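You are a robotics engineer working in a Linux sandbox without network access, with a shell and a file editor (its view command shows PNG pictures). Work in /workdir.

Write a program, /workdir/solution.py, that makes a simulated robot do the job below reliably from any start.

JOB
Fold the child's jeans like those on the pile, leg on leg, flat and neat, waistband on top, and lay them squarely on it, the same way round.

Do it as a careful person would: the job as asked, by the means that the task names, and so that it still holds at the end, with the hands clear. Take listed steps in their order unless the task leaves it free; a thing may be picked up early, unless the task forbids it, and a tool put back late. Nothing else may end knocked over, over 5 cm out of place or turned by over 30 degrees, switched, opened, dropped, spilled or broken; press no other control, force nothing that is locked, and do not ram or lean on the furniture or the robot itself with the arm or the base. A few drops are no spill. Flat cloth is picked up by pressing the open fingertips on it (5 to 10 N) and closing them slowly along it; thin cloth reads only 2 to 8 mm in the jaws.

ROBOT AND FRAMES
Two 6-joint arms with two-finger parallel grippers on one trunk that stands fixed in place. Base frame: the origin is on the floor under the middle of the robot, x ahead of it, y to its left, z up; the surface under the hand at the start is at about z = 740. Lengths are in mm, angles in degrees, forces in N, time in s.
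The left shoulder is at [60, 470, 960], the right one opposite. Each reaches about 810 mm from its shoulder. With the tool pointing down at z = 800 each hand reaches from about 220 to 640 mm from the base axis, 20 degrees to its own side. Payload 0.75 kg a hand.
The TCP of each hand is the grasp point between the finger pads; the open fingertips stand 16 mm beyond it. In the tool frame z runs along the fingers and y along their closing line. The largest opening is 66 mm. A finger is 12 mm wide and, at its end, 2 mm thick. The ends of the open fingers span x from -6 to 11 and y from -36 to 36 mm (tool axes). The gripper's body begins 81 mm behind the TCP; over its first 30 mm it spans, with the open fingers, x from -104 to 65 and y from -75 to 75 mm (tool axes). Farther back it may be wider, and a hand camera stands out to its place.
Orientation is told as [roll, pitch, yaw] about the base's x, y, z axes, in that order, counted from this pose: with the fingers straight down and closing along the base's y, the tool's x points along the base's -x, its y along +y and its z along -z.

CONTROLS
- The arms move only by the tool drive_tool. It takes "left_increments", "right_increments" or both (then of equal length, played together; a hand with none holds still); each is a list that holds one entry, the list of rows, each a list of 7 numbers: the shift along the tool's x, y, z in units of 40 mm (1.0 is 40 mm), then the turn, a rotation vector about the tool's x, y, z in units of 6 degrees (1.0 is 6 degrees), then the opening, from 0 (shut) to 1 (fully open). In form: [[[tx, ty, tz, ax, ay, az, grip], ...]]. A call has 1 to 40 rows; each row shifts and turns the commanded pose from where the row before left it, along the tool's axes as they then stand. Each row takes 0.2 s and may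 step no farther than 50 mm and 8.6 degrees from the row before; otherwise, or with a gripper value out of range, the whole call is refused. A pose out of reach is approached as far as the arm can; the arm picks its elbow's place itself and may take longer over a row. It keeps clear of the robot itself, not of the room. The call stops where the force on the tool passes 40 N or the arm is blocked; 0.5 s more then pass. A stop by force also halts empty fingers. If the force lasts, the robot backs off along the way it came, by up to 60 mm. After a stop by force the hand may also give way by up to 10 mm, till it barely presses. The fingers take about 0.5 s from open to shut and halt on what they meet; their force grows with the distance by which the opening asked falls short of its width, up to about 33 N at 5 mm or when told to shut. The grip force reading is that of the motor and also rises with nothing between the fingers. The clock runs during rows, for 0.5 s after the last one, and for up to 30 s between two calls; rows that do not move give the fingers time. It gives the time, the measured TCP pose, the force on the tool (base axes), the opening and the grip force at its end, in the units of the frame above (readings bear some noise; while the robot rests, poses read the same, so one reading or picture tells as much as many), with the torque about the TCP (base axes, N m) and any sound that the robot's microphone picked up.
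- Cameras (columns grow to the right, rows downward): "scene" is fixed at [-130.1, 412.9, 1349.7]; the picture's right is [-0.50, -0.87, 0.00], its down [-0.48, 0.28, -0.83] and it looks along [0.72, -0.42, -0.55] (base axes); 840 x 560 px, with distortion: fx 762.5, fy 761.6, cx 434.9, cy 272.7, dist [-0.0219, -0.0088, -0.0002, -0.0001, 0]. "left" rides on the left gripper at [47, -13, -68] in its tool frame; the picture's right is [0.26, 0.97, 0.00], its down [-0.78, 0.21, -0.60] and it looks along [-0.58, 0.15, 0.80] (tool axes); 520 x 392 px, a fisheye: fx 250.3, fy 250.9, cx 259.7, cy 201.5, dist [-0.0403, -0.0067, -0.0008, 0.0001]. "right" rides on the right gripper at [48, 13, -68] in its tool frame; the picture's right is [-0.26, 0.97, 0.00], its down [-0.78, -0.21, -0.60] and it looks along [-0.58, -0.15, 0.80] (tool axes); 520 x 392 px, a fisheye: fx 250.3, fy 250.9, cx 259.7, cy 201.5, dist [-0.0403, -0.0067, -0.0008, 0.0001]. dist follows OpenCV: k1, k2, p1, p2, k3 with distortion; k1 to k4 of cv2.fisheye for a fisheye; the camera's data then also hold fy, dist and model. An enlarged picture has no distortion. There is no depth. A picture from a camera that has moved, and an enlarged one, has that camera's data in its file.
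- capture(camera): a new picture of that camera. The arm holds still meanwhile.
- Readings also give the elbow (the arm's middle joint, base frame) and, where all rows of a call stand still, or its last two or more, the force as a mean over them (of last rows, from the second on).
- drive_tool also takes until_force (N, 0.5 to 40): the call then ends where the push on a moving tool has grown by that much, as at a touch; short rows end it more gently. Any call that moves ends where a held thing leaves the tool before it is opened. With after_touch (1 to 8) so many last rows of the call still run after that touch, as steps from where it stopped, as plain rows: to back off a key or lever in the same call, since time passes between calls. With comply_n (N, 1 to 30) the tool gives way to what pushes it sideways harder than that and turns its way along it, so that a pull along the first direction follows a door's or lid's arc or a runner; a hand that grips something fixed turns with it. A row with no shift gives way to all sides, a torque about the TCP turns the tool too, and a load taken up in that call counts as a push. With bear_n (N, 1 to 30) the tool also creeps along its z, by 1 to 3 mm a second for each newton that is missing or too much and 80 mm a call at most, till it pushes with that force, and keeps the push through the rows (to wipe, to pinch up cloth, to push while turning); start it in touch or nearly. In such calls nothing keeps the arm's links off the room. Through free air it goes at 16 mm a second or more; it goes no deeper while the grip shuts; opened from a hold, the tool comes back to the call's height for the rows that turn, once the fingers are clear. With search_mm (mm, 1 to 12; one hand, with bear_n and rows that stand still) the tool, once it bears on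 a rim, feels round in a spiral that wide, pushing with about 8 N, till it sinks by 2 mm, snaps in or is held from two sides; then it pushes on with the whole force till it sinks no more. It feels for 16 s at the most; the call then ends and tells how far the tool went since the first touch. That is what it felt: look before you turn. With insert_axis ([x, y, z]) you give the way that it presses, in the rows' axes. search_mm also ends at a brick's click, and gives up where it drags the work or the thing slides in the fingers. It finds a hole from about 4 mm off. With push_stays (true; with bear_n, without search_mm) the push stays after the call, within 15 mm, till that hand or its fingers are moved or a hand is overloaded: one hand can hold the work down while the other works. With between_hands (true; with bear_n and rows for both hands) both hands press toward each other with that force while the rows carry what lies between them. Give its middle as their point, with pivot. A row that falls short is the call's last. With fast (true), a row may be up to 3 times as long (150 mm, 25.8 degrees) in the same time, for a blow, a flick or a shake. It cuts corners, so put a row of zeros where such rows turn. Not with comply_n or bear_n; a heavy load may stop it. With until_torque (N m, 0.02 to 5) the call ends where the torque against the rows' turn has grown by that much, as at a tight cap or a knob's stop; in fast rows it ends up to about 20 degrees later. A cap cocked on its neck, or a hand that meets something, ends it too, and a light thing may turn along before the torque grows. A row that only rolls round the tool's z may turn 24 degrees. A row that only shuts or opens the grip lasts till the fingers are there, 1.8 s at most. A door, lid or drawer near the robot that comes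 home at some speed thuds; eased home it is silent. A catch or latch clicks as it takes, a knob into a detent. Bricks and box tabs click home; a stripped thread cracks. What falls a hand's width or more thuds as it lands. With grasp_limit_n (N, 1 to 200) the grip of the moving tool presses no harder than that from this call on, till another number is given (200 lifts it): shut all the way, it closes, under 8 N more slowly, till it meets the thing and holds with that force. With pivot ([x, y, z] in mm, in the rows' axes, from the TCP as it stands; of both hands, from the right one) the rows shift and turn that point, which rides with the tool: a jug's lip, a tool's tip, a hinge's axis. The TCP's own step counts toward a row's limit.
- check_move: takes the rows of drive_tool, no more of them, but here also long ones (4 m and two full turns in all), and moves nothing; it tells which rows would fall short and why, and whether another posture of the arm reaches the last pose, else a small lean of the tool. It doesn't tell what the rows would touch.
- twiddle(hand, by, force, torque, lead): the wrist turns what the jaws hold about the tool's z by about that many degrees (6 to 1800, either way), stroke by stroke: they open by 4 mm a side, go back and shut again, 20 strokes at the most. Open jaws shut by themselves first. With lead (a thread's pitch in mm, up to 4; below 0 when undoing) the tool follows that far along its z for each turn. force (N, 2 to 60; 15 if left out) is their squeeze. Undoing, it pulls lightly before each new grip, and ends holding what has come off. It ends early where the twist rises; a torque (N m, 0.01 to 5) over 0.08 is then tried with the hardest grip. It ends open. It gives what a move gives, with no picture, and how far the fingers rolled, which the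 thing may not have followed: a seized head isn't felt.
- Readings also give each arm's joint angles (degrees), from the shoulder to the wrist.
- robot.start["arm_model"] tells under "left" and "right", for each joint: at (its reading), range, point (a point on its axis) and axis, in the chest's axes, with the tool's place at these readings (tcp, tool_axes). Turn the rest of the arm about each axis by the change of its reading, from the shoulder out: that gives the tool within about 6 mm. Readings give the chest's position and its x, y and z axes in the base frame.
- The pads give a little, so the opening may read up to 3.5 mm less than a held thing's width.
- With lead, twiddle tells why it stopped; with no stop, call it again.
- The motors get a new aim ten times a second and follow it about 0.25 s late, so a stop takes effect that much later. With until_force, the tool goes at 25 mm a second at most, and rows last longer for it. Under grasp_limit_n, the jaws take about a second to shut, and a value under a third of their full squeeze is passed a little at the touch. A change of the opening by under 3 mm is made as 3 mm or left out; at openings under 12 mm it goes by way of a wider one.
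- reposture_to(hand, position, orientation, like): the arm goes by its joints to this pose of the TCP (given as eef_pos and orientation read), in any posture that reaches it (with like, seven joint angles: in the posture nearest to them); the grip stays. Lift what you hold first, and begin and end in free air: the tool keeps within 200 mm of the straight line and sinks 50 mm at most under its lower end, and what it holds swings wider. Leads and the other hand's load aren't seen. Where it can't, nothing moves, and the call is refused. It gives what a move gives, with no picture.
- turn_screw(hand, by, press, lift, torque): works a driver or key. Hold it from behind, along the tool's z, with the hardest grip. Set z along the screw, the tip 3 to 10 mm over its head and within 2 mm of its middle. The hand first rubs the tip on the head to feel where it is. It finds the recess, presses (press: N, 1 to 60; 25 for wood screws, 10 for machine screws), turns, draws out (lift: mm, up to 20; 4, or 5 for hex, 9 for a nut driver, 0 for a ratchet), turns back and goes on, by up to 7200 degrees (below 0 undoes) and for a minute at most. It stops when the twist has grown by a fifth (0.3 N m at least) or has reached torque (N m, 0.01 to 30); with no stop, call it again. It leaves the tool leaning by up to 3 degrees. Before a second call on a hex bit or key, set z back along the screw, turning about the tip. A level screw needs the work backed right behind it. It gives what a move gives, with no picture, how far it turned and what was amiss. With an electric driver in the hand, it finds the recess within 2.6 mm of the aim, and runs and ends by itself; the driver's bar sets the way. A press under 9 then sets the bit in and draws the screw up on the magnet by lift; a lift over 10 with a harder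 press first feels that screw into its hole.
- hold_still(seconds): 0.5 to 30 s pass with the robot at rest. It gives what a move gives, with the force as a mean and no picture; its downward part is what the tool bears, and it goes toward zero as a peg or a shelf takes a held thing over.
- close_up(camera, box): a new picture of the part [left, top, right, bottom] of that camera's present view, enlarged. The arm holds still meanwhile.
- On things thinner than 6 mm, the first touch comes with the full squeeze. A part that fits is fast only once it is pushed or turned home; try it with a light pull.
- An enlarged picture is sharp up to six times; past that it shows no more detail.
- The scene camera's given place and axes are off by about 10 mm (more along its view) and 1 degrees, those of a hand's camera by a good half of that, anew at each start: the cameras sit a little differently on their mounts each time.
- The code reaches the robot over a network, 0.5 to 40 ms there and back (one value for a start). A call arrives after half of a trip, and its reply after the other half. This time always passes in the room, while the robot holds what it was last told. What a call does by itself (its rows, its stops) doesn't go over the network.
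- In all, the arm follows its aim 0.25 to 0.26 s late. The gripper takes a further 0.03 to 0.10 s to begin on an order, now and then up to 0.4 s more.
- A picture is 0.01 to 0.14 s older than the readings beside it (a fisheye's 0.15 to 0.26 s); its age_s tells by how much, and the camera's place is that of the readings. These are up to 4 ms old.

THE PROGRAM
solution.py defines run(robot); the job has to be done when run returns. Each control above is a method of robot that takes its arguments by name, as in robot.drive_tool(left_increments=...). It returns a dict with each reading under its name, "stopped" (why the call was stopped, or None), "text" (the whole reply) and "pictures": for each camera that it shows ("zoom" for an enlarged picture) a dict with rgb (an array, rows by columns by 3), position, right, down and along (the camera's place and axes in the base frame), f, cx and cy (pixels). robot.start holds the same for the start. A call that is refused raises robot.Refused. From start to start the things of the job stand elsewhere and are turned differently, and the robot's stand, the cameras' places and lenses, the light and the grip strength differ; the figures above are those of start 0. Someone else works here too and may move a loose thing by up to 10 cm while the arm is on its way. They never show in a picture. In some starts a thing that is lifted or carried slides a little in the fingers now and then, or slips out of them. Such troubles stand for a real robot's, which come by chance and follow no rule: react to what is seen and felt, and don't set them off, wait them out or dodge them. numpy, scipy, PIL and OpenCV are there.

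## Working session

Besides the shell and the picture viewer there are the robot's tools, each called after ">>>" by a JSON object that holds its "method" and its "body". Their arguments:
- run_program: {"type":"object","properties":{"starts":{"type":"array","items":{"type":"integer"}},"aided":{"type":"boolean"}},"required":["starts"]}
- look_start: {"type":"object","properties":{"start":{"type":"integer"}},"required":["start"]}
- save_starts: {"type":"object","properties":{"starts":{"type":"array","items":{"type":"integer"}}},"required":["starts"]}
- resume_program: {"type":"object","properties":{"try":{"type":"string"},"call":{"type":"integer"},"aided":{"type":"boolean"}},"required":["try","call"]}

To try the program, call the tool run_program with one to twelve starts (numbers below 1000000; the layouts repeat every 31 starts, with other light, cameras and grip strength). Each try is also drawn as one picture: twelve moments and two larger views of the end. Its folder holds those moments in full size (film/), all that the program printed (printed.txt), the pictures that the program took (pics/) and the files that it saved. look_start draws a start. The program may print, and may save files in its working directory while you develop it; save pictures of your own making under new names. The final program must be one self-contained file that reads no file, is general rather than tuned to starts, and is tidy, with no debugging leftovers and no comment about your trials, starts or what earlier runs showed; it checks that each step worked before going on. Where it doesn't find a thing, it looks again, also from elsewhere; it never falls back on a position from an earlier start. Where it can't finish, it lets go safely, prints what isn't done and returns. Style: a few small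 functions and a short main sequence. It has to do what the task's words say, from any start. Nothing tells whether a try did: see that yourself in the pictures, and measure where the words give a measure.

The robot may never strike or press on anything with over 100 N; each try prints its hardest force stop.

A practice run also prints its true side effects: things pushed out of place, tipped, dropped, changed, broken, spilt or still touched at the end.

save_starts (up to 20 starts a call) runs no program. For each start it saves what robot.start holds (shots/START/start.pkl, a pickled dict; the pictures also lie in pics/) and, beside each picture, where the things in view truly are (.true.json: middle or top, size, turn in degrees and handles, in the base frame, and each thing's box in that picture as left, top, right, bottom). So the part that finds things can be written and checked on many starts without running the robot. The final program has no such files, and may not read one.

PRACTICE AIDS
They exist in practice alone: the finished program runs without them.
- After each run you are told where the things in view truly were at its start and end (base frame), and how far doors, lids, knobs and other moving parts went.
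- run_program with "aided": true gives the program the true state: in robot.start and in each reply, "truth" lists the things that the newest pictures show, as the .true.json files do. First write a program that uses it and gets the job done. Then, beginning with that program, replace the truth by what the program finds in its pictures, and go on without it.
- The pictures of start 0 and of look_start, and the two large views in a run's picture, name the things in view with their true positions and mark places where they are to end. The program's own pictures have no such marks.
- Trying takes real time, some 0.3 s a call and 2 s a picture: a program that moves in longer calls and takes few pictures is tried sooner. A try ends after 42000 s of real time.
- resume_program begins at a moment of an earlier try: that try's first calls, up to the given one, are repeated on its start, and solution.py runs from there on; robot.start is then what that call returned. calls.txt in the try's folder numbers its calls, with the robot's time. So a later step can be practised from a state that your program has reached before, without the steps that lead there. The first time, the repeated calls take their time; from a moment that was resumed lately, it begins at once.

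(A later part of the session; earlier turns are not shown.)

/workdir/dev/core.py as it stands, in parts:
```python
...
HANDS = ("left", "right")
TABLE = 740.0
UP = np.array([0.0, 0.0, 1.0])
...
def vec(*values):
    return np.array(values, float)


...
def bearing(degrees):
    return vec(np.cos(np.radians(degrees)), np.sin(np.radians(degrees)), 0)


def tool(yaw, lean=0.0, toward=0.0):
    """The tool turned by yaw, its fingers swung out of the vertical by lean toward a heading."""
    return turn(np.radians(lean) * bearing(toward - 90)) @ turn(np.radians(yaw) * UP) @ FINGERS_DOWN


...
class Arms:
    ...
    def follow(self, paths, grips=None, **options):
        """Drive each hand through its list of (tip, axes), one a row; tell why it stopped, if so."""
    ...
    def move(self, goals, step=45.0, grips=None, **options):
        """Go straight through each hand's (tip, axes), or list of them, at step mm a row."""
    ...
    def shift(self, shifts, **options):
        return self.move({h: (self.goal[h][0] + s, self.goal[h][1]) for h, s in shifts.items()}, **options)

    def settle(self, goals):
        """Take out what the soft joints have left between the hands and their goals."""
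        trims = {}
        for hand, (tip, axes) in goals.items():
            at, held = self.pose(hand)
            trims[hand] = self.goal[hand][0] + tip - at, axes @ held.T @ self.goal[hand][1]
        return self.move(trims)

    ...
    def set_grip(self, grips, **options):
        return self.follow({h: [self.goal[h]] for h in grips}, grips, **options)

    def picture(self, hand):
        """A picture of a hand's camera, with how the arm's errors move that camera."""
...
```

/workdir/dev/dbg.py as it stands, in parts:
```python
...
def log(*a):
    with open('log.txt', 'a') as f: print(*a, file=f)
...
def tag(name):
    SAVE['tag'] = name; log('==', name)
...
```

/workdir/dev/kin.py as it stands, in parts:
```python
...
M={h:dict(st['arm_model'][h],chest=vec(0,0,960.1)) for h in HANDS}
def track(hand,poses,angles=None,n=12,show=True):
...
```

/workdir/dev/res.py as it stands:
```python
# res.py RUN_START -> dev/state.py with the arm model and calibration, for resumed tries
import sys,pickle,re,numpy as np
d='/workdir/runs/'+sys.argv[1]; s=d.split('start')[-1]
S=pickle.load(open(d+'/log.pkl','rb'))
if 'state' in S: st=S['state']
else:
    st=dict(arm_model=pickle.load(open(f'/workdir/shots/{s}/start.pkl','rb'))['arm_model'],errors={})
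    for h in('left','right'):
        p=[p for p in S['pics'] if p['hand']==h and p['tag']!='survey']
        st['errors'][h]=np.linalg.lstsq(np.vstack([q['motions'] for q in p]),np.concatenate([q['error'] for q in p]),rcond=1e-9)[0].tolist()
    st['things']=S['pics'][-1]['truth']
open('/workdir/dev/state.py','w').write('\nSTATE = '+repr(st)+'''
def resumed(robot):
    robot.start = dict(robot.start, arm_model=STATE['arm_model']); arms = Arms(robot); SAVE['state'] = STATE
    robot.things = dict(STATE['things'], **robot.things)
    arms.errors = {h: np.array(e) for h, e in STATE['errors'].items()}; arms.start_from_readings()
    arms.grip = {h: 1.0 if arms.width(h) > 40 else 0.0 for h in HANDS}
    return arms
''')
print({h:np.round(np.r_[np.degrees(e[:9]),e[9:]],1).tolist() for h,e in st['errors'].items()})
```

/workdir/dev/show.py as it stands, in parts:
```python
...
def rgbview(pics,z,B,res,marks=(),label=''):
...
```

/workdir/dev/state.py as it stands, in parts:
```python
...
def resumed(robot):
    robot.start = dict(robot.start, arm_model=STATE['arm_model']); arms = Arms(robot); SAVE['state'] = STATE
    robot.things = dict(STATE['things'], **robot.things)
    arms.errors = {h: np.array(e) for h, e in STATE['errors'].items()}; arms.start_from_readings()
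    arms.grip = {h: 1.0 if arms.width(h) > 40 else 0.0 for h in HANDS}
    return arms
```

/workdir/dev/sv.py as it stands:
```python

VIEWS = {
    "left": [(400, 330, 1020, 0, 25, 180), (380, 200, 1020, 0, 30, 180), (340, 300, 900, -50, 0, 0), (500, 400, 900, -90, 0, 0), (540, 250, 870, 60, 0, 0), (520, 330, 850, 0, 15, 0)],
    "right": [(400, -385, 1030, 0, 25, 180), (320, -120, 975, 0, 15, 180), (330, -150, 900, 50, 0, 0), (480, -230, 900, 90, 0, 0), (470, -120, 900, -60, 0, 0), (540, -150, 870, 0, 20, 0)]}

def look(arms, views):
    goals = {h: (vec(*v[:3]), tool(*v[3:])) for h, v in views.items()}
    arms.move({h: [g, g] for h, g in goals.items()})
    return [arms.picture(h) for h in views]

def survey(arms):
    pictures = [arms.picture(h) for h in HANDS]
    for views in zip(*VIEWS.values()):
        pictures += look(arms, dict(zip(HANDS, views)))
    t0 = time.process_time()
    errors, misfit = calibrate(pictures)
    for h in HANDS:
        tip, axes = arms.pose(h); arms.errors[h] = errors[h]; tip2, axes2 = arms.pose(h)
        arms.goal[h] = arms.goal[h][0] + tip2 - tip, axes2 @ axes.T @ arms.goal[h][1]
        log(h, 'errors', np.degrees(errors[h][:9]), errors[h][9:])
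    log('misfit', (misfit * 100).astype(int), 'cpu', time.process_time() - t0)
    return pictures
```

View /workdir/start0/pics/000_scene.png

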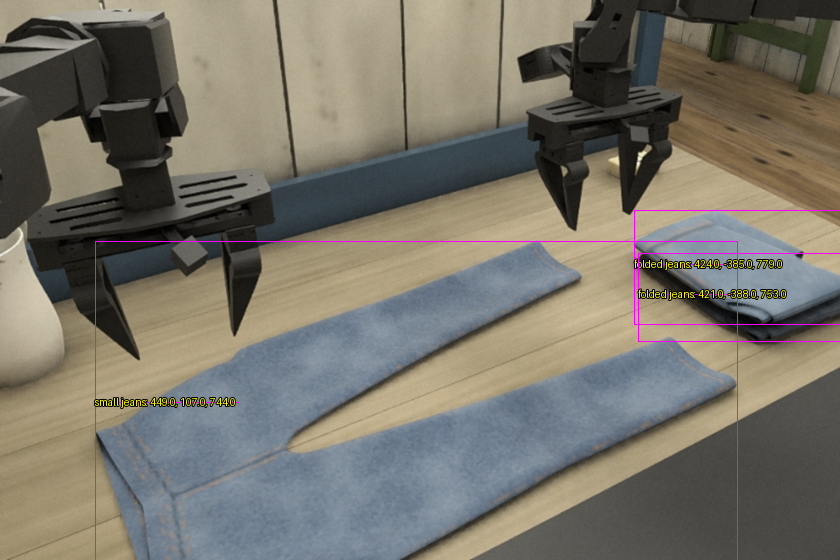

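```bash
cd /workdir; cat shots/155/pics/000_scene.true.json 2>/dev/null | head -c 3000; ls shots/155 shots/155/pics; echo; cat runs/011_start155/log.txt | cut -c1-260; cat dev/mos.py dev/show.py dev/sheet.py
```

```text
{"time_s": 0.0, "things": [{"name": "small jeans", "centre": [449.0, 107.0, 744.0], "corners": [[645.0, -207.0, 749.0], [568.0, 435.0, 748.0], [317.0, 428.0, 751.0], [270.0, -217.0, 749.0]], "top_z": 759.0, "own_corners": [[270.0, -217.0, 749.0], [645.0, -207.0, 749.0], [568.0, 435.0, 748.0], [317.0, 428.0, 751.0]], "lies_open": 1.0, "neck": [441.0, 432.0, 742.0], "box": [25, 333, 753, 567]}, {"name": "pitcher", "centre": [753.0, 510.0, 825.0], "size": [151.0, 105.0, 170.0], "yaw": -99.0, "tilt": 0, "foot_top_z": [740.0, 910.0]}, {"name": "folded jeans", "centre": [424.0, -385.0, 779.0], "size": [186.0, 241.0, 26.0], "yaw": -90.0, "tilt": 0, "foot_top_z": [766.0, 792.0]}, {"name": "folded jeans", "centre": [421.0, -388.0, 753.0], "size": [186.0, 241.0, 26.0], "yaw": -93.0, "tilt": 0, "foot_top_z": [738.0, 767.0]}]}shots/155:
pics
start.pkl

shots/155/pics:
000_left.json
000_left.png
000_left.true.json
000_right.json
000_right.png
000_right.true.json
000_scene.json
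000_scene.png
000_scene.true.json

      truth own [[267, -214, 749], [293, -185, 757], [313, 413, 765], [331, 429, 748]] box [[442, 430], [331, 429], [267, -214], [375, -214]] top 786.0 neck [439.0, 429.0, 761.0]
az -0.18412450086402998 O [456.  428.6 740. ]
== pinch
#2 t=44.7 l goal=[386, 417, 775] off=[4, -3, 4] ang=[-0.6  0.1  0.2] F=[1, -2, 2] w=66.1 
#2 t=44.7 r goal=[319, -206, 775] off=[1, 5, 8] ang=[ 0.9 -0.5 -0.5] F=[2, 1, 2] w=65.7 
#3 t=45.5 l goal=[382, 420, 771] off=[4, -4, 3] ang=[-0.6 -0.3  0.1] F=[1, -1, 2] w=66.1 
#3 t=45.5 r goal=[318, -210, 767] off=[1, 6, 7] ang=[ 1.1 -0.5 -0.6] F=[1, 1, 2] w=65.7 
      truth own [[269, -213, 749], [296, -183, 756], [317, 412, 769], [331, 429, 748]] box [[442, 430], [331, 429], [269, -213], [376, -213]] top 779.0 neck [439.0, 429.0, 760.0]
#6 t=46.8 l goal=[382, 420, 738] off=[5, -3, 7] ang=[-0.4 -0.4  0.1] F=[-1, 0, 12] w=65.9 
#6 t=46.8 r goal=[318, -210, 734] off=[3, 7, 12] ang=[ 1.4 -1.   0.1] F=[-1, -2, 14] w=65.3 
      truth own [[284, -201, 752], [300, -162, 759], [321, 403, 768], [343, 417, 756]] box [[431, 420], [321, 403], [280, -203], [367, -201]] top 784.0 neck [427.0, 414.0, 765.0]
#7 t=49.3 l goal=[382, 380, 738] off=[4, 0, 7] ang=[-0.5 -0.9  0.1] F=[-4, 5, 13] w=18.0 {'grasp_limit_n': 15}
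#7 t=49.3 r goal=[318, -170, 734] off=[6, 3, 12] ang=[ 1.2 -0.7 -0.8] F=[-1, -6, 14] w=16.4 {'grasp_limit_n': 15}
      truth own [[285, -200, 751], [302, -161, 757], [322, 400, 773], [344, 415, 760]] box [[429, 420], [345, 418], [280, -201], [366, -201]] top 785.0 neck [423.0, 412.0, 766.0]
#8 t=50.4 l goal=[382, 380, 738] off=[4, -2, 7] ang=[-0.5 -0.8  0.2] F=[-4, 4, 16] w=9.4 
#8 t=50.4 r goal=[318, -170, 734] off=[7, 4, 12] ang=[ 1.1 -0.9 -0.5] F=[-1, -6, 16] w=11.5 
== carry
      truth own [[528, -258, 791], [514, -221, 819], [297, 312, 782], [309, 332, 767]] box [[574, -238], [390, 372], [310, 337], [529, -262]] top 840.0 neck [389.0, 362.0, 775.0]
#12 t=53.7 l goal=[367, 317, 760] off=[-1, 0, 1] ang=[-0.1  0.4 -0.2] F=[-2, 2, 2] w=4.7 
#12 t=53.7 r goal=[544, -215, 810] off=[-3, 3, 1] ang=[ 0.9  0.5 -0.6] F=[-10, -4, 0] w=6.8 
== fold2
      truth own [[426, 9, 799], [417, 32, 780], [297, 312, 782], [310, 332, 767]] box [[545, -67], [391, 372], [311, 337], [428, -104]] top 812.0 neck [389.0, 362.0, 775.0]
#14 t=56.9 r goal=[442, 34, 768] off=[5, 1, 8] ang=[ 0.2  0.1 -0.5] F=[2, 1, 1] w=6.7 
      truth own [[423, 10, 787], [416, 35, 770], [298, 312, 782], [310, 332, 767]] box [[545, -67], [391, 372], [311, 337], [428, -104]] top 806.0 neck [389.0, 362.0, 775.0]
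#15 t=57.6 r goal=[438, 32, 760] off=[4, 1, 2] ang=[ 0.3  0.2 -0.7] F=[4, 3, 2] w=6.7 
      truth own [[433, -15, 785], [408, 52, 770], [298, 312, 782], [310, 332, 767]] box [[546, -71], [391, 372], [311, 337], [430, -108]] top 801.0 neck [389.0, 362.0, 775.0]
#18 t=58.9 r goal=[438, 32, 760] off=[3, 1, 2] ang=[ 0.2  0.3 -0.6] F=[3, 2, 0] w=66.1 
      truth own [[413, 17, 801], [404, 60, 761], [298, 312, 782], [310, 332, 767]] box [[546, -71], [391, 372], [311, 337], [431, -111]] top 816.0 neck [389.0, 362.0, 775.0]
#19 t=60.1 r goal=[438, 32, 840] off=[-1, -4, -23] ang=[-1.5  1.6 -0.4] F=[-1, -1, -3] w=66.1 
== after2
      truth own [[390, 42, 774], [403, 60, 760], [298, 312, 782], [310, 332, 767]] box [[546, -70], [391, 371], [311, 337], [431, -111]] top 786.0 neck [389.0, 361.0, 775.0]
#20 t=61.7 r goal=[350, -60, 960] off=[2, 2, -12] ang=[-0.6  0.5 -0.3] F=[6, 9, 2] w=66.1 
== fold3
      truth own [[354, 152, 774], [366, 171, 760], [242, 422, 780], [252, 438, 762]] box [[517, 50], [335, 483], [242, 422], [405, 1]] top 786.0 neck [335.0, 475.0, 772.0]
#23 t=63.7 l goal=[312, 435, 765] off=[-2, -4, -5] ang=[-0.1  1.4  0. ] F=[5, -1, -3] w=4.7 
      truth own [[353, 154, 775], [365, 174, 760], [320, 268, 929], [332, 288, 923]] box [[516, 53], [380, 342], [276, 255], [404, 4]] top 935.0 neck [399.0, 314.0, 935.0]
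#24 t=66.1 l goal=[391, 268, 908] off=[-2, 3, 0] ang=[-0.1  0.6 -0. ] F=[-6, 4, -1] w=4.7 
      truth own [[350, 151, 760], [363, 174, 753], [403, 76, 806], [415, 99, 810]] box [[516, 53], [439, 282], [295, 212], [404, 5]] top 819.0 neck [492.0, 135.0, 819.0]
#26 t=68.5 l goal=[469, 100, 780] off=[-2, 2, 0] ang=[ 0.6  1.  -0.1] F=[-6, 6, 2] w=4.9 
      truth own [[350, 151, 761], [364, 174, 753], [408, 73, 807], [420, 95, 811]] box [[516, 53], [439, 282], [295, 211], [404, 5]] top 819.0 neck [494.0, 131.0, 818.0]
#27 t=69.2 l goal=[470, 98, 780] off=[1, 0, -2] ang=[0.2 0.8 0.1] F=[2, -2, 2] w=4.9 
      truth own [[350, 152, 760], [364, 175, 752], [423, 38, 790], [423, 91, 817]] box [[516, 53], [438, 283], [294, 212], [404, 5]] top 819.0 neck [488.0, 125.0, 818.0]
#30 t=70.5 l goal=[470, 98, 780] off=[1, 0, -3] ang=[0.2 0.6 0.1] F=[3, -2, 0] w=66.1 
      truth own [[350, 152, 760], [364, 175, 752], [428, 33, 778], [428, 50, 790]] box [[532, 81], [438, 282], [295, 212], [404, 5]] top 797.0 neck [534.0, 85.0, 782.0]
#31 t=71.6 l goal=[470, 98, 860] off=[-3, 4, -29] ang=[1.8 2.5 0.2] F=[-1, 1, -4] w=66.1 
== after3
#32 t=73.6 l goal=[380, 190, 1000] off=[5, -2, -16] ang=[1.3 1.5 0.2] F=[5, -4, 0] w=66.1 
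#32 t=73.6 r goal=[330, -60, 900] off=[2, 0, -11] ang=[-1.2  1.1 -0.6] F=[4, 6, 0] w=66.1 
# mos.py RUN tag[,tag] z x0,x1,y0,y1 res cols [starts]
from show import *
run,tags,z,B,res,cols=sys.argv[1:7]; B=[float(b) for b in B.split(',')]
ds=sorted(glob.glob(f'/workdir/runs/{run}_*'),key=lambda d:int(''.join(c for c in d.split('start')[-1] if c.isdigit()) or 0))
if len(sys.argv)>7: ds=[d for s in sys.argv[7].split(',') for d in ds if d.split('start')[-1]==s]
ims=[]
for d in ds:
    S=pickle.load(open(d+'/log.pkl','rb'))
    for t in tags.split(','):
        ps=[p for p in S['pics'] if p['tag']==t]
        if not ps: ims.append(np.zeros((10,10,3),np.uint8)); continue
        tr=ps[-1]['truth']; marks=list(tr.get('small jeans',{}).get('own_corners',[]))+list(S['marks'].get(t,[]))
        ims.append(rgbview(ps,float(z),B,float(res),marks,d.split('start')[-1]+' '+t))
sheet(ims,int(cols))
import sys; sys.path.insert(0,'/workdir/dev')
from core import *
import pickle,glob,os
np.set_printoptions(suppress=True,linewidth=200,precision=1)
def rgbview(pics,z,B,res,marks=(),label=''):
    P=grid(np.arange(B[1],B[0],-res),np.arange(B[3],B[2],-res),z); tot=0;cov=1e-9
    for p in pics:
        if 'layers' not in p: p['layers']=colour_layers(p['rgb'])
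        px=project(p,P,p['error']).astype(np.float32); l,rays=sample(p,P)
        im=cv2.remap(p['rgb'],px[...,0],px[...,1],cv2.INTER_CUBIC).astype(np.float32); im*=140/np.percentile(p['rgb'].mean(2),80)
        w=((l[...,2]>0.99)+1e-3)*(rays[...,2]/np.linalg.norm(rays,axis=-1))**16/np.linalg.norm(rays,axis=-1)**2*1e5
        tot=tot+im*w[...,None]; cov=cov+w[...,None]
    im=np.clip(tot/cov*1.15,0,255).astype(np.uint8)
    for x in range(int(np.ceil(B[0]/50))*50,int(B[1]),50):
        r=int((B[1]-x)/res); cv2.putText(im,str(x),(2,r+4),0,0.35,(255,255,0),1)
        for y in range(int(np.ceil(B[2]/50))*50,int(B[3]),50): cv2.circle(im,(int((B[3]-y)/res),r),1,(255,0,0),-1)
    for y in range(int(np.ceil(B[2]/100))*100,int(B[3]),100): cv2.putText(im,str(y),(int((B[3]-y)/res)-12,10),0,0.35,(255,255,0),1)
    for q in marks: cv2.circle(im,(int((B[3]-q[1])/res),int((B[1]-q[0])/res)),2,(255,0,255),-1)
    cv2.putText(im,label,(30,28),0,0.5,(0,0,0),2)
    return im
def sheet(ims,cols,name='a.png'):
    H=max(i.shape[0] for i in ims);W=max(i.shape[1] for i in ims); ims=[np.pad(i,((0,H-i.shape[0]),(0,W-i.shape[1]),(0,0))) for i in ims]
    while len(ims)%cols: ims.append(ims[0]*0)
    cv2.imwrite('/workdir/view/'+name,np.vstack([np.hstack(ims[r:r+cols]) for r in range(0,len(ims),cols)])[...,::-1])
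import sys,glob,cv2,numpy as np,os
# sheet.py run [pattern] [cols] [width] [from] [to]
run=sys.argv[1]; d=sorted(glob.glob(f'/workdir/runs/{run}*'))[-1]
pat=sys.argv[2] if len(sys.argv)>2 else '*'; cols=int(sys.argv[3]) if len(sys.argv)>3 else 4; W=int(sys.argv[4]) if len(sys.argv)>4 else 480
fs=sorted(sum([glob.glob(f'{d}/pics/*{p}.png') for p in pat.split(',')],[])); fs=[f for f in fs if not os.path.basename(f).startswith('000')]
if len(sys.argv)>5: fs=fs[int(sys.argv[5]):int(sys.argv[6]) if len(sys.argv)>6 else None]
H=W*3//4; ims=[]
for f in fs:
    im=cv2.imread(f); s=min(W/im.shape[1],H/im.shape[0]); im=cv2.resize(im,None,fx=s,fy=s,interpolation=cv2.INTER_AREA)
    c=np.zeros((H,W,3),np.uint8); c[:im.shape[0],:im.shape[1]]=im[:H,:W]; cv2.putText(c,os.path.basename(f)[:-4],(4,16),0,0.5,(0,255,255),1); ims.append(c)
while len(ims)%cols: ims.append(ims[0]*0)
cv2.imwrite('/workdir/view/a.png',np.vstack([np.hstack(ims[r:r+cols]) for r in range(0,len(ims),cols)])); print(d,len(fs))
```

```bash
cd /workdir/dev; cat > /tmp/v.py <<'E'
import sys; sys.path.insert(0,'/workdir/dev')
from show import *
S=pickle.load(open('/workdir/runs/010_start155/log.pkl','rb'))
ps=[p for p in S['pics'] if p['tag']=='survey' and p['hand']=='right']
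a=rgbview(ps[1:2],788,[270,590,-520,-250],0.7,[], 'pile')
S2=pickle.load(open('/workdir/runs/011_start155/log.pkl','rb'))
b=rgbview([p for p in S2['pics'] if p['tag']=='after3'],770,[260,580,-20,310],0.7,[],'packet')
S3=pickle.load(open('/workdir/runs/012_start155/log.pkl','rb'))
c=rgbview([p for p in S3['pics'] if p['tag']=='end' and p['hand']=='right'],810,[270,590,-540,-250],0.7,[],'end')
d=rgbview([p for p in S['pics'] if p['tag']=='after'],755,[220,540,-260,470],0.7,[],'strip')
top=np.hstack([a,b,c]); 
W=max(top.shape[1],d.shape[1]); im=np.vstack([np.pad(x,((0,0),(0,W-x.shape[1]),(0,0))) for x in (top,d)])
cv2.imwrite('/workdir/view/a.png',im[...,::-1])
E
python3 /tmp/v.py
```

```text
(no output)
```

View /workdir/view/a.png

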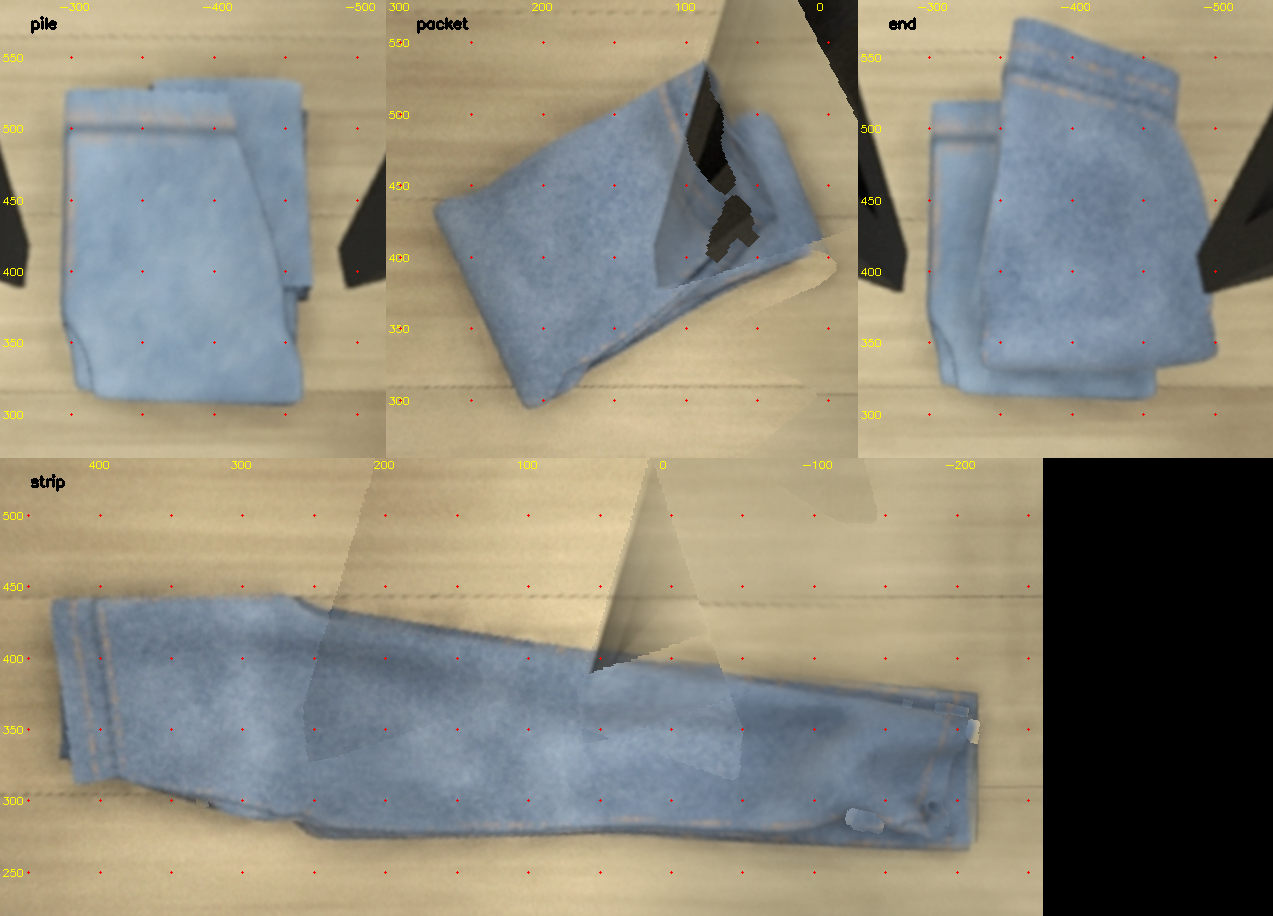

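```bash
cd /workdir/dev; cat kin.py; cat lay.py; python3 lay.py | cut -c1-200; cat ../runs/012_start155/log.txt | grep -v truth | cut -c1-200 | head -40
```

```text
from show import *
st=pickle.load(open('/workdir/shots/0/start.pkl','rb'))
M={h:dict(st['arm_model'][h],chest=vec(0,0,960.1)) for h in HANDS}
def track(hand,poses,angles=None,n=12,show=True):
    m=M[hand]; a=vec(*m['at']) if angles is None else vec(*angles); mv=[any(x) for x in m['axis']]; w=vec(200,200,200,1,1,1)
    tcp,R=joint_motions(m,a,np.zeros(3))[1]; cur=(tcp+R@TIP,R); out=[]
    for tip,ax in poses:
        lo=np.full(7,1e9);hi=-lo; jump=0
        for k in range(1,n+1):
            p=cur[0]+(tip-cur[0])*k/n; Rk=turn(turn_between(cur[1],ax)*k/n)@cur[1]; t=p-Rk@TIP; a0=a.copy()
            for _ in range(8):
                J,(at,held)=joint_motions(m,a,t); miss=np.r_[turn_between(held,Rk),t-at]*w; S=J*w[:,None]
                a[mv]+=np.degrees(np.linalg.solve(S.T@S+20*np.eye(6),S.T@miss))
            lo=np.minimum(lo,a);hi=np.maximum(hi,a); jump=max(jump,np.abs(a-a0).max())
        cur=(tip,ax); bad=[i+1 for i,(r0,r1) in enumerate(m['range']) if mv[i] and (lo[i]<r0 or hi[i]>r1)]
        out.append((a.copy(),bad,np.linalg.norm(miss)))
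        if show: print(tip.round(),a[mv].round(),'BAD' if bad else '',bad or '','miss %.0f jump %.0f'%(np.linalg.norm(miss),jump))
    return out
if __name__=='__main__':
  for side in(90,-90):
    for tilt in (55,):
      print('side',side,'tilt',tilt)
      T=lambda hd,t=tilt:tool(hd+side,t,hd)
      track('right',[(vec(350,0,900),tool(28+side,20,28)),(vec(350,110,780),T(28)),(vec(390,130,770),T(28)),(vec(395,50,800),T(50)),(vec(400,-50,810),T(68)),(vec(410,-150,830),T(80)),(vec(420,-250,850),T(87)),(vec(424,-438,815),T(90,65)),(vec(480,-425,815),T(118,65)),(vec(590,-430,815),T(65,65)),(vec(360,-360,815),T(102,65))])
import json,glob,pickle,numpy as np
for s in range(31):
    T={}
    for f in glob.glob(f'shots/{s}/pics/*.true.json'):
        for t in json.load(open(f))['things']:
            if t['name']=='folded jeans' and t['centre'][2]<770: continue
            T[t['name']]=t
    K=np.array(T['small jeans']['own_corners'])[:,:2]; O=(K[2]+K[3])/2;U=(K[0]+K[1])/2-O
    p=T.get('folded jeans'); pi=[t for n,t in T.items() if n not in('small jeans','folded jeans')]
    print(s,'O',O.astype(int),'az',int(np.degrees(np.arctan2(U[1],U[0]))),'hems',K[0].astype(int),K[1].astype(int),'pile',p and (p['centre'][:2],p['yaw']),[(t['name'][:5],t['centre'][:2]) for t in pi])
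st=pickle.load(open('shots/0/start.pkl','rb')); print(st['arm_model']['right'])
#1 t=75.3 l goal=[400, 230, 980] off=[-1, 0, 1] ang=[-0.   0.3 -0. ] F=[8, -5, 2] w=66.1 J=[1, 101, 12] 
hd 27.986219829879772 edge [349.  108.5 740. ]
== scoop
8, -23.0]
left_wrist_force: [6.3, -5.0, 1.2]
left_moment: [0.01, 0.09, -0.02]
left_width: 66.1
left_gripper_force: 0.1
left_joint angles: [34.8, 23.6, 0.0, 70.7, 1.1, 100.7, 11.5]
left_elbow: [203.8, 370.0, 1211.0]
right_eef_pos: [347.8, 103.9, 864.2]
right_orientation: [56.6, -0.1, -61.9]
right_wrist_force: [-0.1, 1.2, 1.2]
right_moment: [0.08, 0.01, 0.13]
right_width: 66.1
right_gripper_force: 0.1
right_joint angles: [74.2, 45.8, 0.0, 74.8, 106.7, -38.9, 8.6]
right_elbow: [130.0, -223.0, 1127.0]
chest position: [0.0, 0.1, 959.9]
chest axes: [[1.0, 0.0, 0.0], [0.0, 1.0, 0.0], [0.0, 0.0, 1.0]]
#4 t=79.5 r goal=[349, 108, 785] off=[2, -3, -2] ang=[-0.3  0.2 -0.5] F=[0, -2, 2] w=66.1 J=[92, -38, 24] 
#5 t=80.3 r goal=[347, 111, 787] off=[2, -3, -2] ang=[-0.3 -0.1 -0.5] F=[0, 0, 2] w=66.1 J=[90, -38, 25] 
#9 t=81.3 r goal=[347, 111, 768] off=[1, -3, 3] ang=[-0.4 -0.3 -0.2] F=[-5, -10, 10] w=65.5 J=[89, -38, 27] 
#10 t=82.9 r goal=[387, 132, 768] off=[-11, 3, 3] ang=[-0.2 -0.   0.7] F=[-11, -13, 13] w=65.7 J=[96, -36, 16] 
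#14 t=84.4 r goal=[418, 148, 768] off=[-12, 4, 2] ang=[-0.2  0.   0.8] F=[-10, -14, 10] w=65.9 J=[104, -35, 5] 
moved 4.92615501853783
#18 t=87.1 r goal=[418, 148, 768] off=[-4, -2, -7] ang=[-1.   0.2  0.2] F=[-3, -6, 3] w=14.9 J=[104, -35, 4] {'grasp_limit_n': 20}
== drag
#22 t=91.0 r goal=[410, -80, 805] off=[-6, -1, -19] ang=[-1.4  2.  -0.2] F=[3, 3, -6] w=14.8 J=[-52, -52, 109] 
#22 t=91.0 l goal=[400, 60, 980] off=[-3, 19, 16] ang=[-0.8 -0.7  3.4] F=[-2, 2, 1] w=66.1 J=[-2, 122, -1] 
   !! left hand out of reach, approached as far as the arm can: row 16 (row 16: joint 5 at its end (1 is at the shoulder); short by 18.0 mm and 3.0 degrees)
#26 t=94.3 r goal=[424, -300, 860] off=[-2, 4, 5] ang=[ 1.1 -0.2 -0.1] F=[-2, 1, -3] w=14.8 J=[-109, -76, 124] 
#30 t=96.6 r goal=[424, -436, 814] off=[3, 7, 10] ang=[ 1.5 -1.3 -0.2] F=[-4, 4, 3] w=14.8 J=[-124, -86, 119] 
#31 t=97.4 r goal=[421, -443, 804] off=[4, 8, 13] ang=[ 2.3 -2.1  0.4] F=[-2, 5, 4] w=14.8 J=[-125, -86, 119] 
== release
#35 t=98.7 r goal=[421, -443, 812] off=[3, 7, 7] ang=[ 2.4 -1.2  0.1] F=[-1, 3, 4] w=38.5 J=[-126, -86, 120] 
#39 t=100.6 r goal=[421, -518, 817] off=[4, 7, 7] ang=[ 1.6 -2.1  0.2] F=[-4, 3, 2] w=39.2 J=[-133, -93, 122] 
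#40 t=101.7 r goal=[421, -518, 937] off=[-1, 2, -6] ang=[ 2.4 -0.2  0.3] F=[2, 0, -3] w=65.9 J=[-132, -103, 134] 
== end
#42 t=107.6 r goal=[395, -379, 1028] off=[0, 0, 0] ang=[ 0.1  0.1 -0. ] F=[-5, -2, -2] w=65.9 J=[5, 113, 12] Traceback (most recent call last):
  File "/workdir/dev/lay.py", line 8, in <module>
    K=np.array(T['small jeans']['own_corners'])[:,:2]; O=(K[2]+K[3])/2;U=(K[0]+K[1])/2-O
               ~^^^^^^^^^^^^^^^
KeyError: 'small jeans'
```

```bash
cd /workdir; python3 dev/lay.py | cut -c1-170 | head -31; cat > /tmp/k.py <<'E'
import sys; sys.path.insert(0,'/workdir/dev')
from kin import *
def T(hd,t,side): return tool(hd+side,t,hd)
for side in (-90,90):
  for (px,py,yaw) in ((424,-385,0),(350,-330,20),(611,-380,-25)):
    print('side',side,px,py,yaw)
    c=vec(px,py,0); a=bearing(yaw); hd=180+yaw
    def best(tip,lean):
        while np.linalg.norm(tip-216*T(hd,lean,side)[:,2]-vec(60,-470,960))>585: lean-=2
        return tip,T(hd,lean,side)
    track('right',[(vec(400,-40,900),T(100,20,side)),(vec(400,-10,790),T(100,57,side)),(vec(390,70,770),T(100,57,side)),(vec(380,130,900),T(100,10,side)),(vec(380,-50,990),T(130,0,side)),best(c-100*a+990*UP,0),best(c+55*a+830*UP,40)])
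E
python3 /tmp/k.py
```

```text
0 O [442 431] az -88 hems [ 270 -217] [ 645 -207] pile ([424.0, -385.0], -90.0) []
1 O [487 430] az -92 hems [ 275 -206] [ 650 -220] pile ([611.0, -384.0], -115.0) []
2 O [425 461] az -91 hems [ 223 -179] [ 598 -186] pile None []
3 O [392 469] az -81 hems [ 307 -196] [ 677 -137] pile ([396.0, -327.0], -87.0) []
4 O [478 491] az -95 hems [ 230 -132] [ 604 -166] pile ([432.0, -312.0], -63.0) []
5 O [422 444] az -91 hems [ 216 -194] [ 591 -204] pile ([465.0, -382.0], -114.0) [('pitch', [753.0, 510.0])]
6 O [371 432] az -87 hems [ 207 -218] [ 582 -204] pile ([412.0, -351.0], -79.0) [('pitch', [703.0, 510.0])]
7 O [360 415] az -80 hems [ 283 -252] [ 653 -188] pile ([403.0, -388.0], -63.0) [('pitch', [753.0, 510.0])]
8 O [362 500] az -83 hems [ 253 -162] [ 626 -116] pile ([351.0, -308.0], -78.0) [('pitch', [703.0, 560.0])]
9 O [407 399] az -87 hems [ 245 -251] [ 618 -236] pile ([400.0, -358.0], -110.0) [('pitch', [753.0, 510.0])]
10 O [434 454] az -85 hems [ 303 -204] [ 677 -171] pile None []
11 O [539 399] az -94 hems [ 307 -230] [ 681 -255] pile None []
12 O [451 455] az -97 hems [ 180 -159] [ 553 -207] pile ([478.0, -403.0], -68.0) []
13 O [490 444] az -88 hems [ 321 -205] [ 697 -193] pile None []
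14 O [483 452] az -86 hems [ 341 -203] [ 715 -176] pile None []
15 O [593 416] az -96 hems [ 332 -202] [ 705 -245] pile None []
16 O [356 418] az -80 hems [ 281 -248] [ 651 -183] pile ([479.0, -337.0], -91.0) [('pitch', [753.0, 510.0])]
17 O [454 435] az -90 hems [ 264 -208] [ 639 -209] pile None []
18 O [455 422] az -97 hems [ 188 -193] [ 560 -239] pile None []
19 O [447 411] az -91 hems [ 245 -228] [ 620 -236] pile None []
20 O [461 471] az -84 hems [ 332 -187] [ 706 -153] pile ([458.0, -351.0], -78.0) []
21 O [400 504] az -88 hems [ 226 -144] [ 601 -135] pile ([365.0, -355.0], -83.0) [('pitch', [703.0, 560.0])]
22 O [393 427] az -85 hems [ 255 -229] [ 629 -200] pile ([505.0, -383.0], -106.0) []
23 O [363 436] az -87 hems [ 205 -216] [ 580 -198] pile None [('pitch', [703.0, 510.0])]
24 O [495 453] az -98 hems [ 218 -158] [ 590 -210] pile None []
25 O [351 398] az -85 hems [ 212 -258] [ 586 -229] pile None []
26 O [372 389] az -90 hems [ 186 -254] [ 556 -254] pile ([378.0, -348.0], -74.0) [('pitch', [703.0, 510.0])]
27 O [439 463] az -96 hems [ 184 -157] [ 558 -196] pile None []
28 O [373 419] az -89 hems [ 193 -227] [ 568 -222] pile ([440.0, -350.0], -83.0) [('pitch', [753.0, 510.0])]
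29 O [436 422] az -85 hems [ 297 -234] [ 671 -205] pile ([377.0, -412.0], -91.0) []
30 O [433 405] az -92 hems [ 217 -230] [ 592 -246] pile ([455.0, -378.0], -62.0) []
side -90 424 -385 0
[400. -40. 900.] [45. 33. 71. 18. 65. 29.]   miss 0 jump 3
[400. -10. 790.] [ 37.  47.  89.  82.  49. -34.]   miss 0 jump 6
[390.  70. 770.] [ 45.  56.  73.  80.  44. -25.]   miss 0 jump 2
[380. 130. 900.] [ 60. -51. 247.   5. -27.  39.] BAD [2, 4] miss 65 jump 194
[380. -50. 990.] [-1747. -1011.   701.  3780. -1570. -7007.] BAD [1, 2, 4, 5, 6, 7] miss 0 jump 4265
[ 324. -385.  990.] [-1782.  -991.   627.  3781. -1624. -7091.] BAD [1, 2, 4, 5, 6, 7] miss 0 jump 13
[ 479. -385.  830.] [-1791.  -984.   689.  3613. -1646. -7271.] BAD [1, 2, 4, 5, 6, 7] miss 0 jump 60
side -90 350 -330 20
[400. -40. 900.] [45. 33. 71. 18. 65. 29.]   miss 0 jump 3
[400. -10. 790.] [ 37.  47.  89.  82.  49. -34.]   miss 0 jump 6
[390.  70. 770.] [ 45.  56.  73.  80.  44. -25.]   miss 0 jump 2
[380. 130. 900.] [ 60. -51. 247.   5. -27.  39.] BAD [2, 4] miss 65 jump 194
[380. -50. 990.] [-1747. -1011.   701.  3780. -1570. -7007.] BAD [1, 2, 4, 5, 6, 7] miss 0 jump 4265
[ 256. -364.  990.] [-1771.  -993.   618.  3780. -1635. -7101.] BAD [1, 2, 4, 5, 6, 7] miss 0 jump 14
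[ 402. -311.  830.] [-1776.  -974.   668.  3610. -1634. -7277.] BAD [1, 2, 4, 5, 6, 7] miss 0 jump 64
side -90 611 -380 -25
[400. -40. 900.] [45. 33. 71. 18. 65. 29.]   miss 0 jump 3
[400. -10. 790.] [ 37.  47.  89.  82.  49. -34.]   miss 0 jump 6
[390.  70. 770.] [ 45.  56.  73.  80.  44. -25.]   miss 0 jump 2
[380. 130. 900.] [ 60. -51. 247.   5. -27.  39.] BAD [2, 4] miss 65 jump 194
[380. -50. 990.] [-1747. -1011.   701.  3780. -1570. -7007.] BAD [1, 2, 4, 5, 6, 7] miss 0 jump 4265
[ 520. -338.  990.] [-1784. -1002.   677.  3780. -1584. -7069.] BAD [1, 2, 4, 5, 6, 7] miss 0 jump 7
[ 661. -403.  830.] [-1791.  -993.   698.  3774. -1546. -7078.] BAD [1, 2, 4, 5, 6, 7] miss 0 jump 4
side 90 424 -385 0
[400. -40. 900.] [ 46.  32.  73.  18.  64. 209.] BAD [7] miss 0 jump 14
[400. -10. 790.] [ 37.  46.  91.  83.  49. 144.] BAD [7] miss 0 jump 6
[390.  70. 770.] [ 45.  55.  75.  82.  44. 154.]   miss 0 jump 2
[380. 130. 900.] [ 60.  49.  45.   6.  78. 229.] BAD [7] miss 78 jump 64
[380. -50. 990.] [ 53.  37.  45.  -0.  98. 193.] BAD [2, 4, 6, 7] miss 0 jump 136
[ 324. -385.  990.] [ 17. -15. 116.   0.  79. 107.] BAD [7] miss 0 jump 12
[ 479. -385.  830.] [  8.  54.  54.   6. 112.  99.]   miss 0 jump 10
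side 90 350 -330 20
[400. -40. 900.] [ 46.  32.  73.  18.  64. 209.] BAD [7] miss 0 jump 14
[400. -10. 790.] [ 37.  46.  91.  83.  49. 144.] BAD [7] miss 0 jump 6
[390.  70. 770.] [ 45.  55.  75.  82.  44. 154.]   miss 0 jump 2
[380. 130. 900.] [ 60.  49.  45.   6.  78. 229.] BAD [7] miss 78 jump 64
[380. -50. 990.] [ 53.  37.  45.  -0.  98. 193.] BAD [2, 4, 6, 7] miss 0 jump 136
[ 256. -364.  990.] [ 28. -25. 125.   0.  80.  98.] BAD [7] miss 0 jump 13
[ 402. -311.  830.] [ 23.  44.  74.   2. 102.  93.]   miss 0 jump 7
side 90 611 -380 -25
[400. -40. 900.] [ 46.  32.  73.  18.  64. 209.] BAD [7] miss 0 jump 14
[400. -10. 790.] [ 37.  46.  91.  83.  49. 144.] BAD [7] miss 0 jump 6
[390.  70. 770.] [ 45.  55.  75.  82.  44. 154.]   miss 0 jump 2
[380. 130. 900.] [ 60.  49.  45.   6.  78. 229.] BAD [7] miss 78 jump 64
[380. -50. 990.] [ 53.  37.  45.  -0.  98. 193.] BAD [2, 4, 6, 7] miss 0 jump 136
[ 520. -338.  990.] [ 16.  24.  67.   0.  89. 131.] BAD [7] miss 0 jump 6
[ 661. -403.  830.] [  8.  53.  47.  -6.  72. 124.]   miss 0 jump 4
```

```bash
cd /workdir
cat > dev/e9.py <<'E'

def main(robot):
    arms = resumed(robot)
    def see(left=True):
        if left: arms.picture('left')
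        arms.picture('right')
    hd = 117; n = bearing(hd); E = vec(466, 33, TABLE)
    T = lambda h, t: tool(h - 90, t, h)
    low = lambda d, z, t=57: (E + d * n + z * UP + 36 * (np.cos(np.radians(t)) * n + np.sin(np.radians(t)) * UP), T(hd, t))
    tag('scoop')
    arms.move({'right': [(vec(450, -30, 900), T(hd, 20)), low(-20, 15)], 'left': [(vec(330, 200, 950), tool(-70, 20, -70))] * 2}); arms.settle({'right': low(-20, 15)}); see()
    arms.shift({'right': -19 * UP}, step=10)
    arms.shift({'right': 80 * n}, step=10); see()
    arms.set_grip({'right': 0.0}, grasp_limit_n=25); see()
    tag('lift')
    G = arms.goal['right'][0]; pile = vec(421, -381, 792); a = bearing(0)
    arms.move({'right': [(G + 60 * UP, T(hd, 45)), (G + 150 * UP - 30 * n, T(hd, 25)), (vec(420, -80, 1000), T(130, 0))]}, step=25); see()
    near = pile - 114 * a
    arms.move({'right': [(near + 208 * UP, T(180, 0))], 'left': (vec(380, 60, 930), tool(-85, 30, -85))}, step=30); see()
    tag('lay')
    path = [(near + 176 * np.sin(s) * a + (168 * np.cos(s) + 30) * UP, T(180, 45 * s / (np.pi / 2))) for s in np.arange(1, 15) / 14 * np.pi / 2]
    arms.follow({'right': path[:7]}); see(); arms.follow({'right': path[7:]}); arms.settle({'right': path[-1]}); see()
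    tag('release')
    arms.shift({'right': 10 * UP}, step=4, grips={'right': 0.6}); see()
    tip = arms.goal['right'][0]
    arms.move({'right': [(tip + 50 * a + 25 * UP, T(180, 25)), (tip + 70 * a + 90 * UP, T(180, 10))]}, step=15); see()
    tag('end')
    arms.move({'right': [(vec(400, -385, 1030), tool(0, 25, 180))] * 2}, grips={'right': 1.0}); see()
E
python3 dev/res.py 011_start155; cat dev/core.py dev/dbg.py dev/state.py dev/sv.py dev/e9.py > solution.py
```

```text
{'left': [-0.2, 0.1, -0.1, 0.4, 0.2, -7.0, -0.3, -0.2, 0.0, -2.6, -3.7, 0.5], 'right': [-1.5, -0.9, 1.0, 4.5, -0.6, -1.3, 0.1, -0.1, 0.1, 0.6, -0.3, -1.4]}
```

>>> {"method": "resume_program", "body": {"try": "011_start155", "call": 71, "aided": true}}

```text
start 155: the program ran to its end; ended at 99 s after 33 calls; force stops 0; side effects: none; picture: runs/013_start155/film.png
truly, at the start (base frame, mm): small jeans middle [449.0, 107.0, 744.0], its own corners (two of the hem, then the upper outer ends) [[270.0, -217.0, 749.0], [645.0, -207.0, 749.0], [568.0, 435.0, 748.0], [317.0, 428.0, 751.0]], the middle of its top edge [441.0, 432.0, 742.0], 100% lying open; pitcher middle [753.0, 510.0, 825.0], turned -99.0 degrees; folded jeans middle [424.0, -385.0, 779.0], turned -90.0 degrees; folded jeans middle [421.0, -388.0, 753.0], turned -93.0 degrees
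truly, at the end (base frame, mm): small jeans middle [420.0, 135.0, 756.0], its own corners (two of the hem, then the upper outer ends) [[349.0, 152.0, 760.0], [363.0, 175.0, 752.0], [428.0, 32.0, 777.0], [427.0, 49.0, 789.0]], the middle of its top edge [532.0, 86.0, 786.0], 22% lying open; folded jeans middle [424.0, -385.0, 779.0], turned -90.0 degrees; folded jeans middle [421.0, -388.0, 753.0], turned -93.0 degrees
```

```bash
cd /workdir; cut -c1-220 runs/013_start155/log.txt | head -50
```

```text
      truth own [[349, 152, 760], [363, 175, 752], [428, 32, 777], [427, 49, 789]] box [[531, 82], [438, 282], [294, 212], [404, 5]] top 803.0 neck [532.0, 86.0, 786.0]
== scoop
#1 t=77.3 r goal=[466, 33, 785] off=[-3, -1, 29] ang=[-2.5 -2.5  0.1] F=[-10, -8, 2] w=66.1 J=[51, 76, -5] 
#1 t=77.3 l goal=[330, 200, 950] off=[-2, 0, 5] ang=[-0.4 -0.4  0.1] F=[5, -4, 1] w=66.1 J=[12, 52, -30] 
   !! right hand out of reach, approached as far as the arm can: row 16 (row 16: joint 2 at its end (1 is at the shoulder); short by 15.0 mm and 4.0 degrees)
#2 t=78.1 r goal=[466, 33, 785] off=[-3, 1, 28] ang=[-1.7 -2.4 -0.1] F=[2, 2, 1] w=66.1 J=[52, 75, -6] 
   !! right hand out of reach, approached as far as the arm can: row 1 (row 1: joint 2 at its end (1 is at the shoulder); short by 27.0 mm and 3.0 degrees)
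#5 t=79.1 r goal=[463, 33, 794] off=[0, -2, 8] ang=[-0.1 -0.2 -0.4] F=[5, 2, 0] w=66.1 J=[52, 74, -8] 
   !! right hand out of reach, approached as far as the arm can: row 2 (row 2: joint 2 at its end (1 is at the shoulder); short by 10.0 mm and 0.0 degrees)
#6 t=80.1 r goal=[426, 103, 802] off=[30, -63, 2] ang=[-0.1  0.2  0.1] F=[-8, -7, 2] w=66.1 J=[52, 73, -7] 
   !! right hand out of reach, approached as far as the arm can: row 2 (row 2: joint 2 at its end (1 is at the shoulder); short by 8.0 mm and 0.0 degrees)
#9 t=81.3 r goal=[456, 40, 804] off=[0, 2, -1] ang=[ 0.2 -0.1 -0.3] F=[3, 2, -1] w=31.0 J=[52, 72, -7] {'grasp_limit_n': 25}
== lift
#12 t=82.9 r goal=[420, -80, 1000] off=[39, 112, -133] ang=[ 32.6  22.5 -13.6] F=[3, 2, -3] w=0.0 J=[34, 87, 15] 
   !! right hand out of reach, approached as far as the arm can: row 5 (row 5: joint 2 at its end (1 is at the shoulder); short by 24.0 mm and 5.0 degrees)
#15 t=86.9 r goal=[307, -381, 1000] off=[1, 1, 7] ang=[ 1.7 -0.9  0.1] F=[4, 1, 1] w=0.0 J=[-3, 81, -69] 
#15 t=86.9 l goal=[380, 60, 930] off=[-1, 4, 10] ang=[-0.4 -0.9  0.1] F=[-5, 5, -1] w=66.1 J=[25, 48, -47] 
== lay
#18 t=89.0 r goal=[431, -381, 941] off=[-3, 0, 13] ang=[ 1.5 -1.7  0.1] F=[-7, -2, -2] w=0.0 J=[1, 98, -78] 
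#21 t=91.0 r goal=[483, -381, 822] off=[1, 5, 15] ang=[ 1.8 -1.5  0.1] F=[-11, -3, 0] w=0.0 J=[4, 120, -79] 
#22 t=91.8 r goal=[482, -386, 807] off=[2, 6, 14] ang=[ 2.2 -1.3  0.5] F=[-12, -2, 0] w=0.0 J=[3, 121, -79] 
== release
#25 t=93.0 r goal=[482, -386, 817] off=[1, 5, 5] ang=[ 1.8 -0.7  0.3] F=[1, 0, 1] w=40.0 J=[3, 122, -78] 
#28 t=95.5 r goal=[552, -386, 907] off=[0, 1, -2] ang=[1.6 1.  0.1] F=[10, 2, 0] w=40.0 J=[-1, 95, -80] 
== end
#31 t=98.7 r goal=[400, -385, 1030] off=[1, -2, 1] ang=[ 1.5 -0.2  0.7] F=[7, 1, 1] w=64.1 J=[1, 114, 12] 
```

```bash
cd /workdir; cat > /tmp/k.py <<'E'
import sys; sys.path.insert(0,'/workdir/dev')
from kin import *
for h in HANDS: print(h,M[h]['range'], np.array(M[h]['point']).round().tolist())
def T(hd,t,side=-90): return tool(hd+side,t,hd)
for hd,E in ((117,(466,33)),(100,(466,33)),(90,(400,20)),(90,(350,20)),(90,(300,20))):
  for t in (57,45):
    n=bearing(hd);E=vec(*E[:2],740)
    low = lambda d, z, t=57: (E + d * n + z * UP + 36 * (np.cos(np.radians(t)) * n + np.sin(np.radians(t)) * UP), T(hd, t))
    print(hd,E,t); track('right',[low(-20,60,t),low(60,-5,t)])
E
python3 /tmp/k.py
```

```text
left [[-175.0, 175.0], [-104.0, 70.0], [0.0, 0.0], [2.0, 178.0], [-175.0, 175.0], [-105.0, 126.0], [-175.0, 175.0]] [[60.0, 470.0, -48.0], [60.0, 470.0, 0.0], [60.0, 470.0, 0.0], [71.0, 465.0, 306.0], [252.0, 388.0, 269.0], [343.0, 350.0, 251.0], [342.0, 350.0, 146.0]]
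right [[-175.0, 175.0], [-104.0, 70.0], [0.0, 0.0], [2.0, 178.0], [-175.0, 175.0], [-105.0, 126.0], [-175.0, 175.0]] [[60.0, -470.0, -48.0], [60.0, -470.0, 0.0], [60.0, -470.0, 0.0], [185.0, -287.0, 210.0], [297.0, -122.0, 226.0], [353.0, -39.0, 233.0], [352.0, -41.0, 128.0]]
117 [466.  33. 740.] 57
[466.  33. 830.] [35. 71. 28. 58. 78. -4.] BAD [2] miss 0 jump 13
[430. 104. 765.] [42. 94. -4. 55. 77. 10.] BAD [2, 4] miss 57 jump 28
117 [466.  33. 740.] 45
[464.  38. 825.] [38. 74. 18. 45. 81.  7.] BAD [2] miss 0 jump 17
[427. 109. 760.] [45. 67. 44. 46. 62. -1.] BAD [2, 4] miss 24 jump 74
100 [466.  33. 740.] 57
[466.  33. 830.] [ 36.  55.  62.  67.  55. -12.]   miss 0 jump 8
[452. 111. 765.] [43. 74. 35. 63. 52. -0.] BAD [2] miss 0 jump 4
100 [466.  33. 740.] 45
[465.  38. 825.] [40. 56. 54. 48. 55.  6.]   miss 0 jump 6
[451. 117. 760.] [46. 79. 20. 42. 58. 21.] BAD [2] miss 3 jump 8
90 [400.  20. 740.] 57
[400.  20. 830.] [ 42.  40.  92.  88.  39. -28.]   miss 0 jump 13
[400. 100. 765.] [ 49.  57.  71.  87.  34. -22.]   miss 0 jump 2
90 [400.  20. 740.] 45
[400.  25. 825.] [45. 40. 85. 60. 35.  0.]   miss 0 jump 10
[400. 105. 760.] [51. 58. 62. 54. 34. 11.]   miss 0 jump 2
90 [350.  20. 740.] 57
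[350.  20. 830.] [ 46.  36. 102.  98.  36. -37.]   miss 0 jump 15
[350. 100. 765.] [ 53.  53.  82. 100.  31. -34.]   miss 0 jump 2
90 [350.  20. 740.] 45
[350.  25. 825.] [49. 35. 95. 67. 30. -5.]   miss 0 jump 13
[350. 105. 760.] [55. 53. 74. 62. 27.  5.]   miss 0 jump 2
90 [300.  20. 740.] 57
[300.  20. 830.] [ 52.  32. 110. 109.  33. -46.]   miss 0 jump 18
[300. 100. 765.] [ 58.  49.  91. 113.  29. -45.]   miss 0 jump 2
90 [300.  20. 740.] 45
[300.  25. 825.] [ 55.  31. 103.  76.  25. -11.]   miss 0 jump 17
[300. 105. 760.] [60. 49. 83. 72. 22. -3.]   miss 0 jump 2
```

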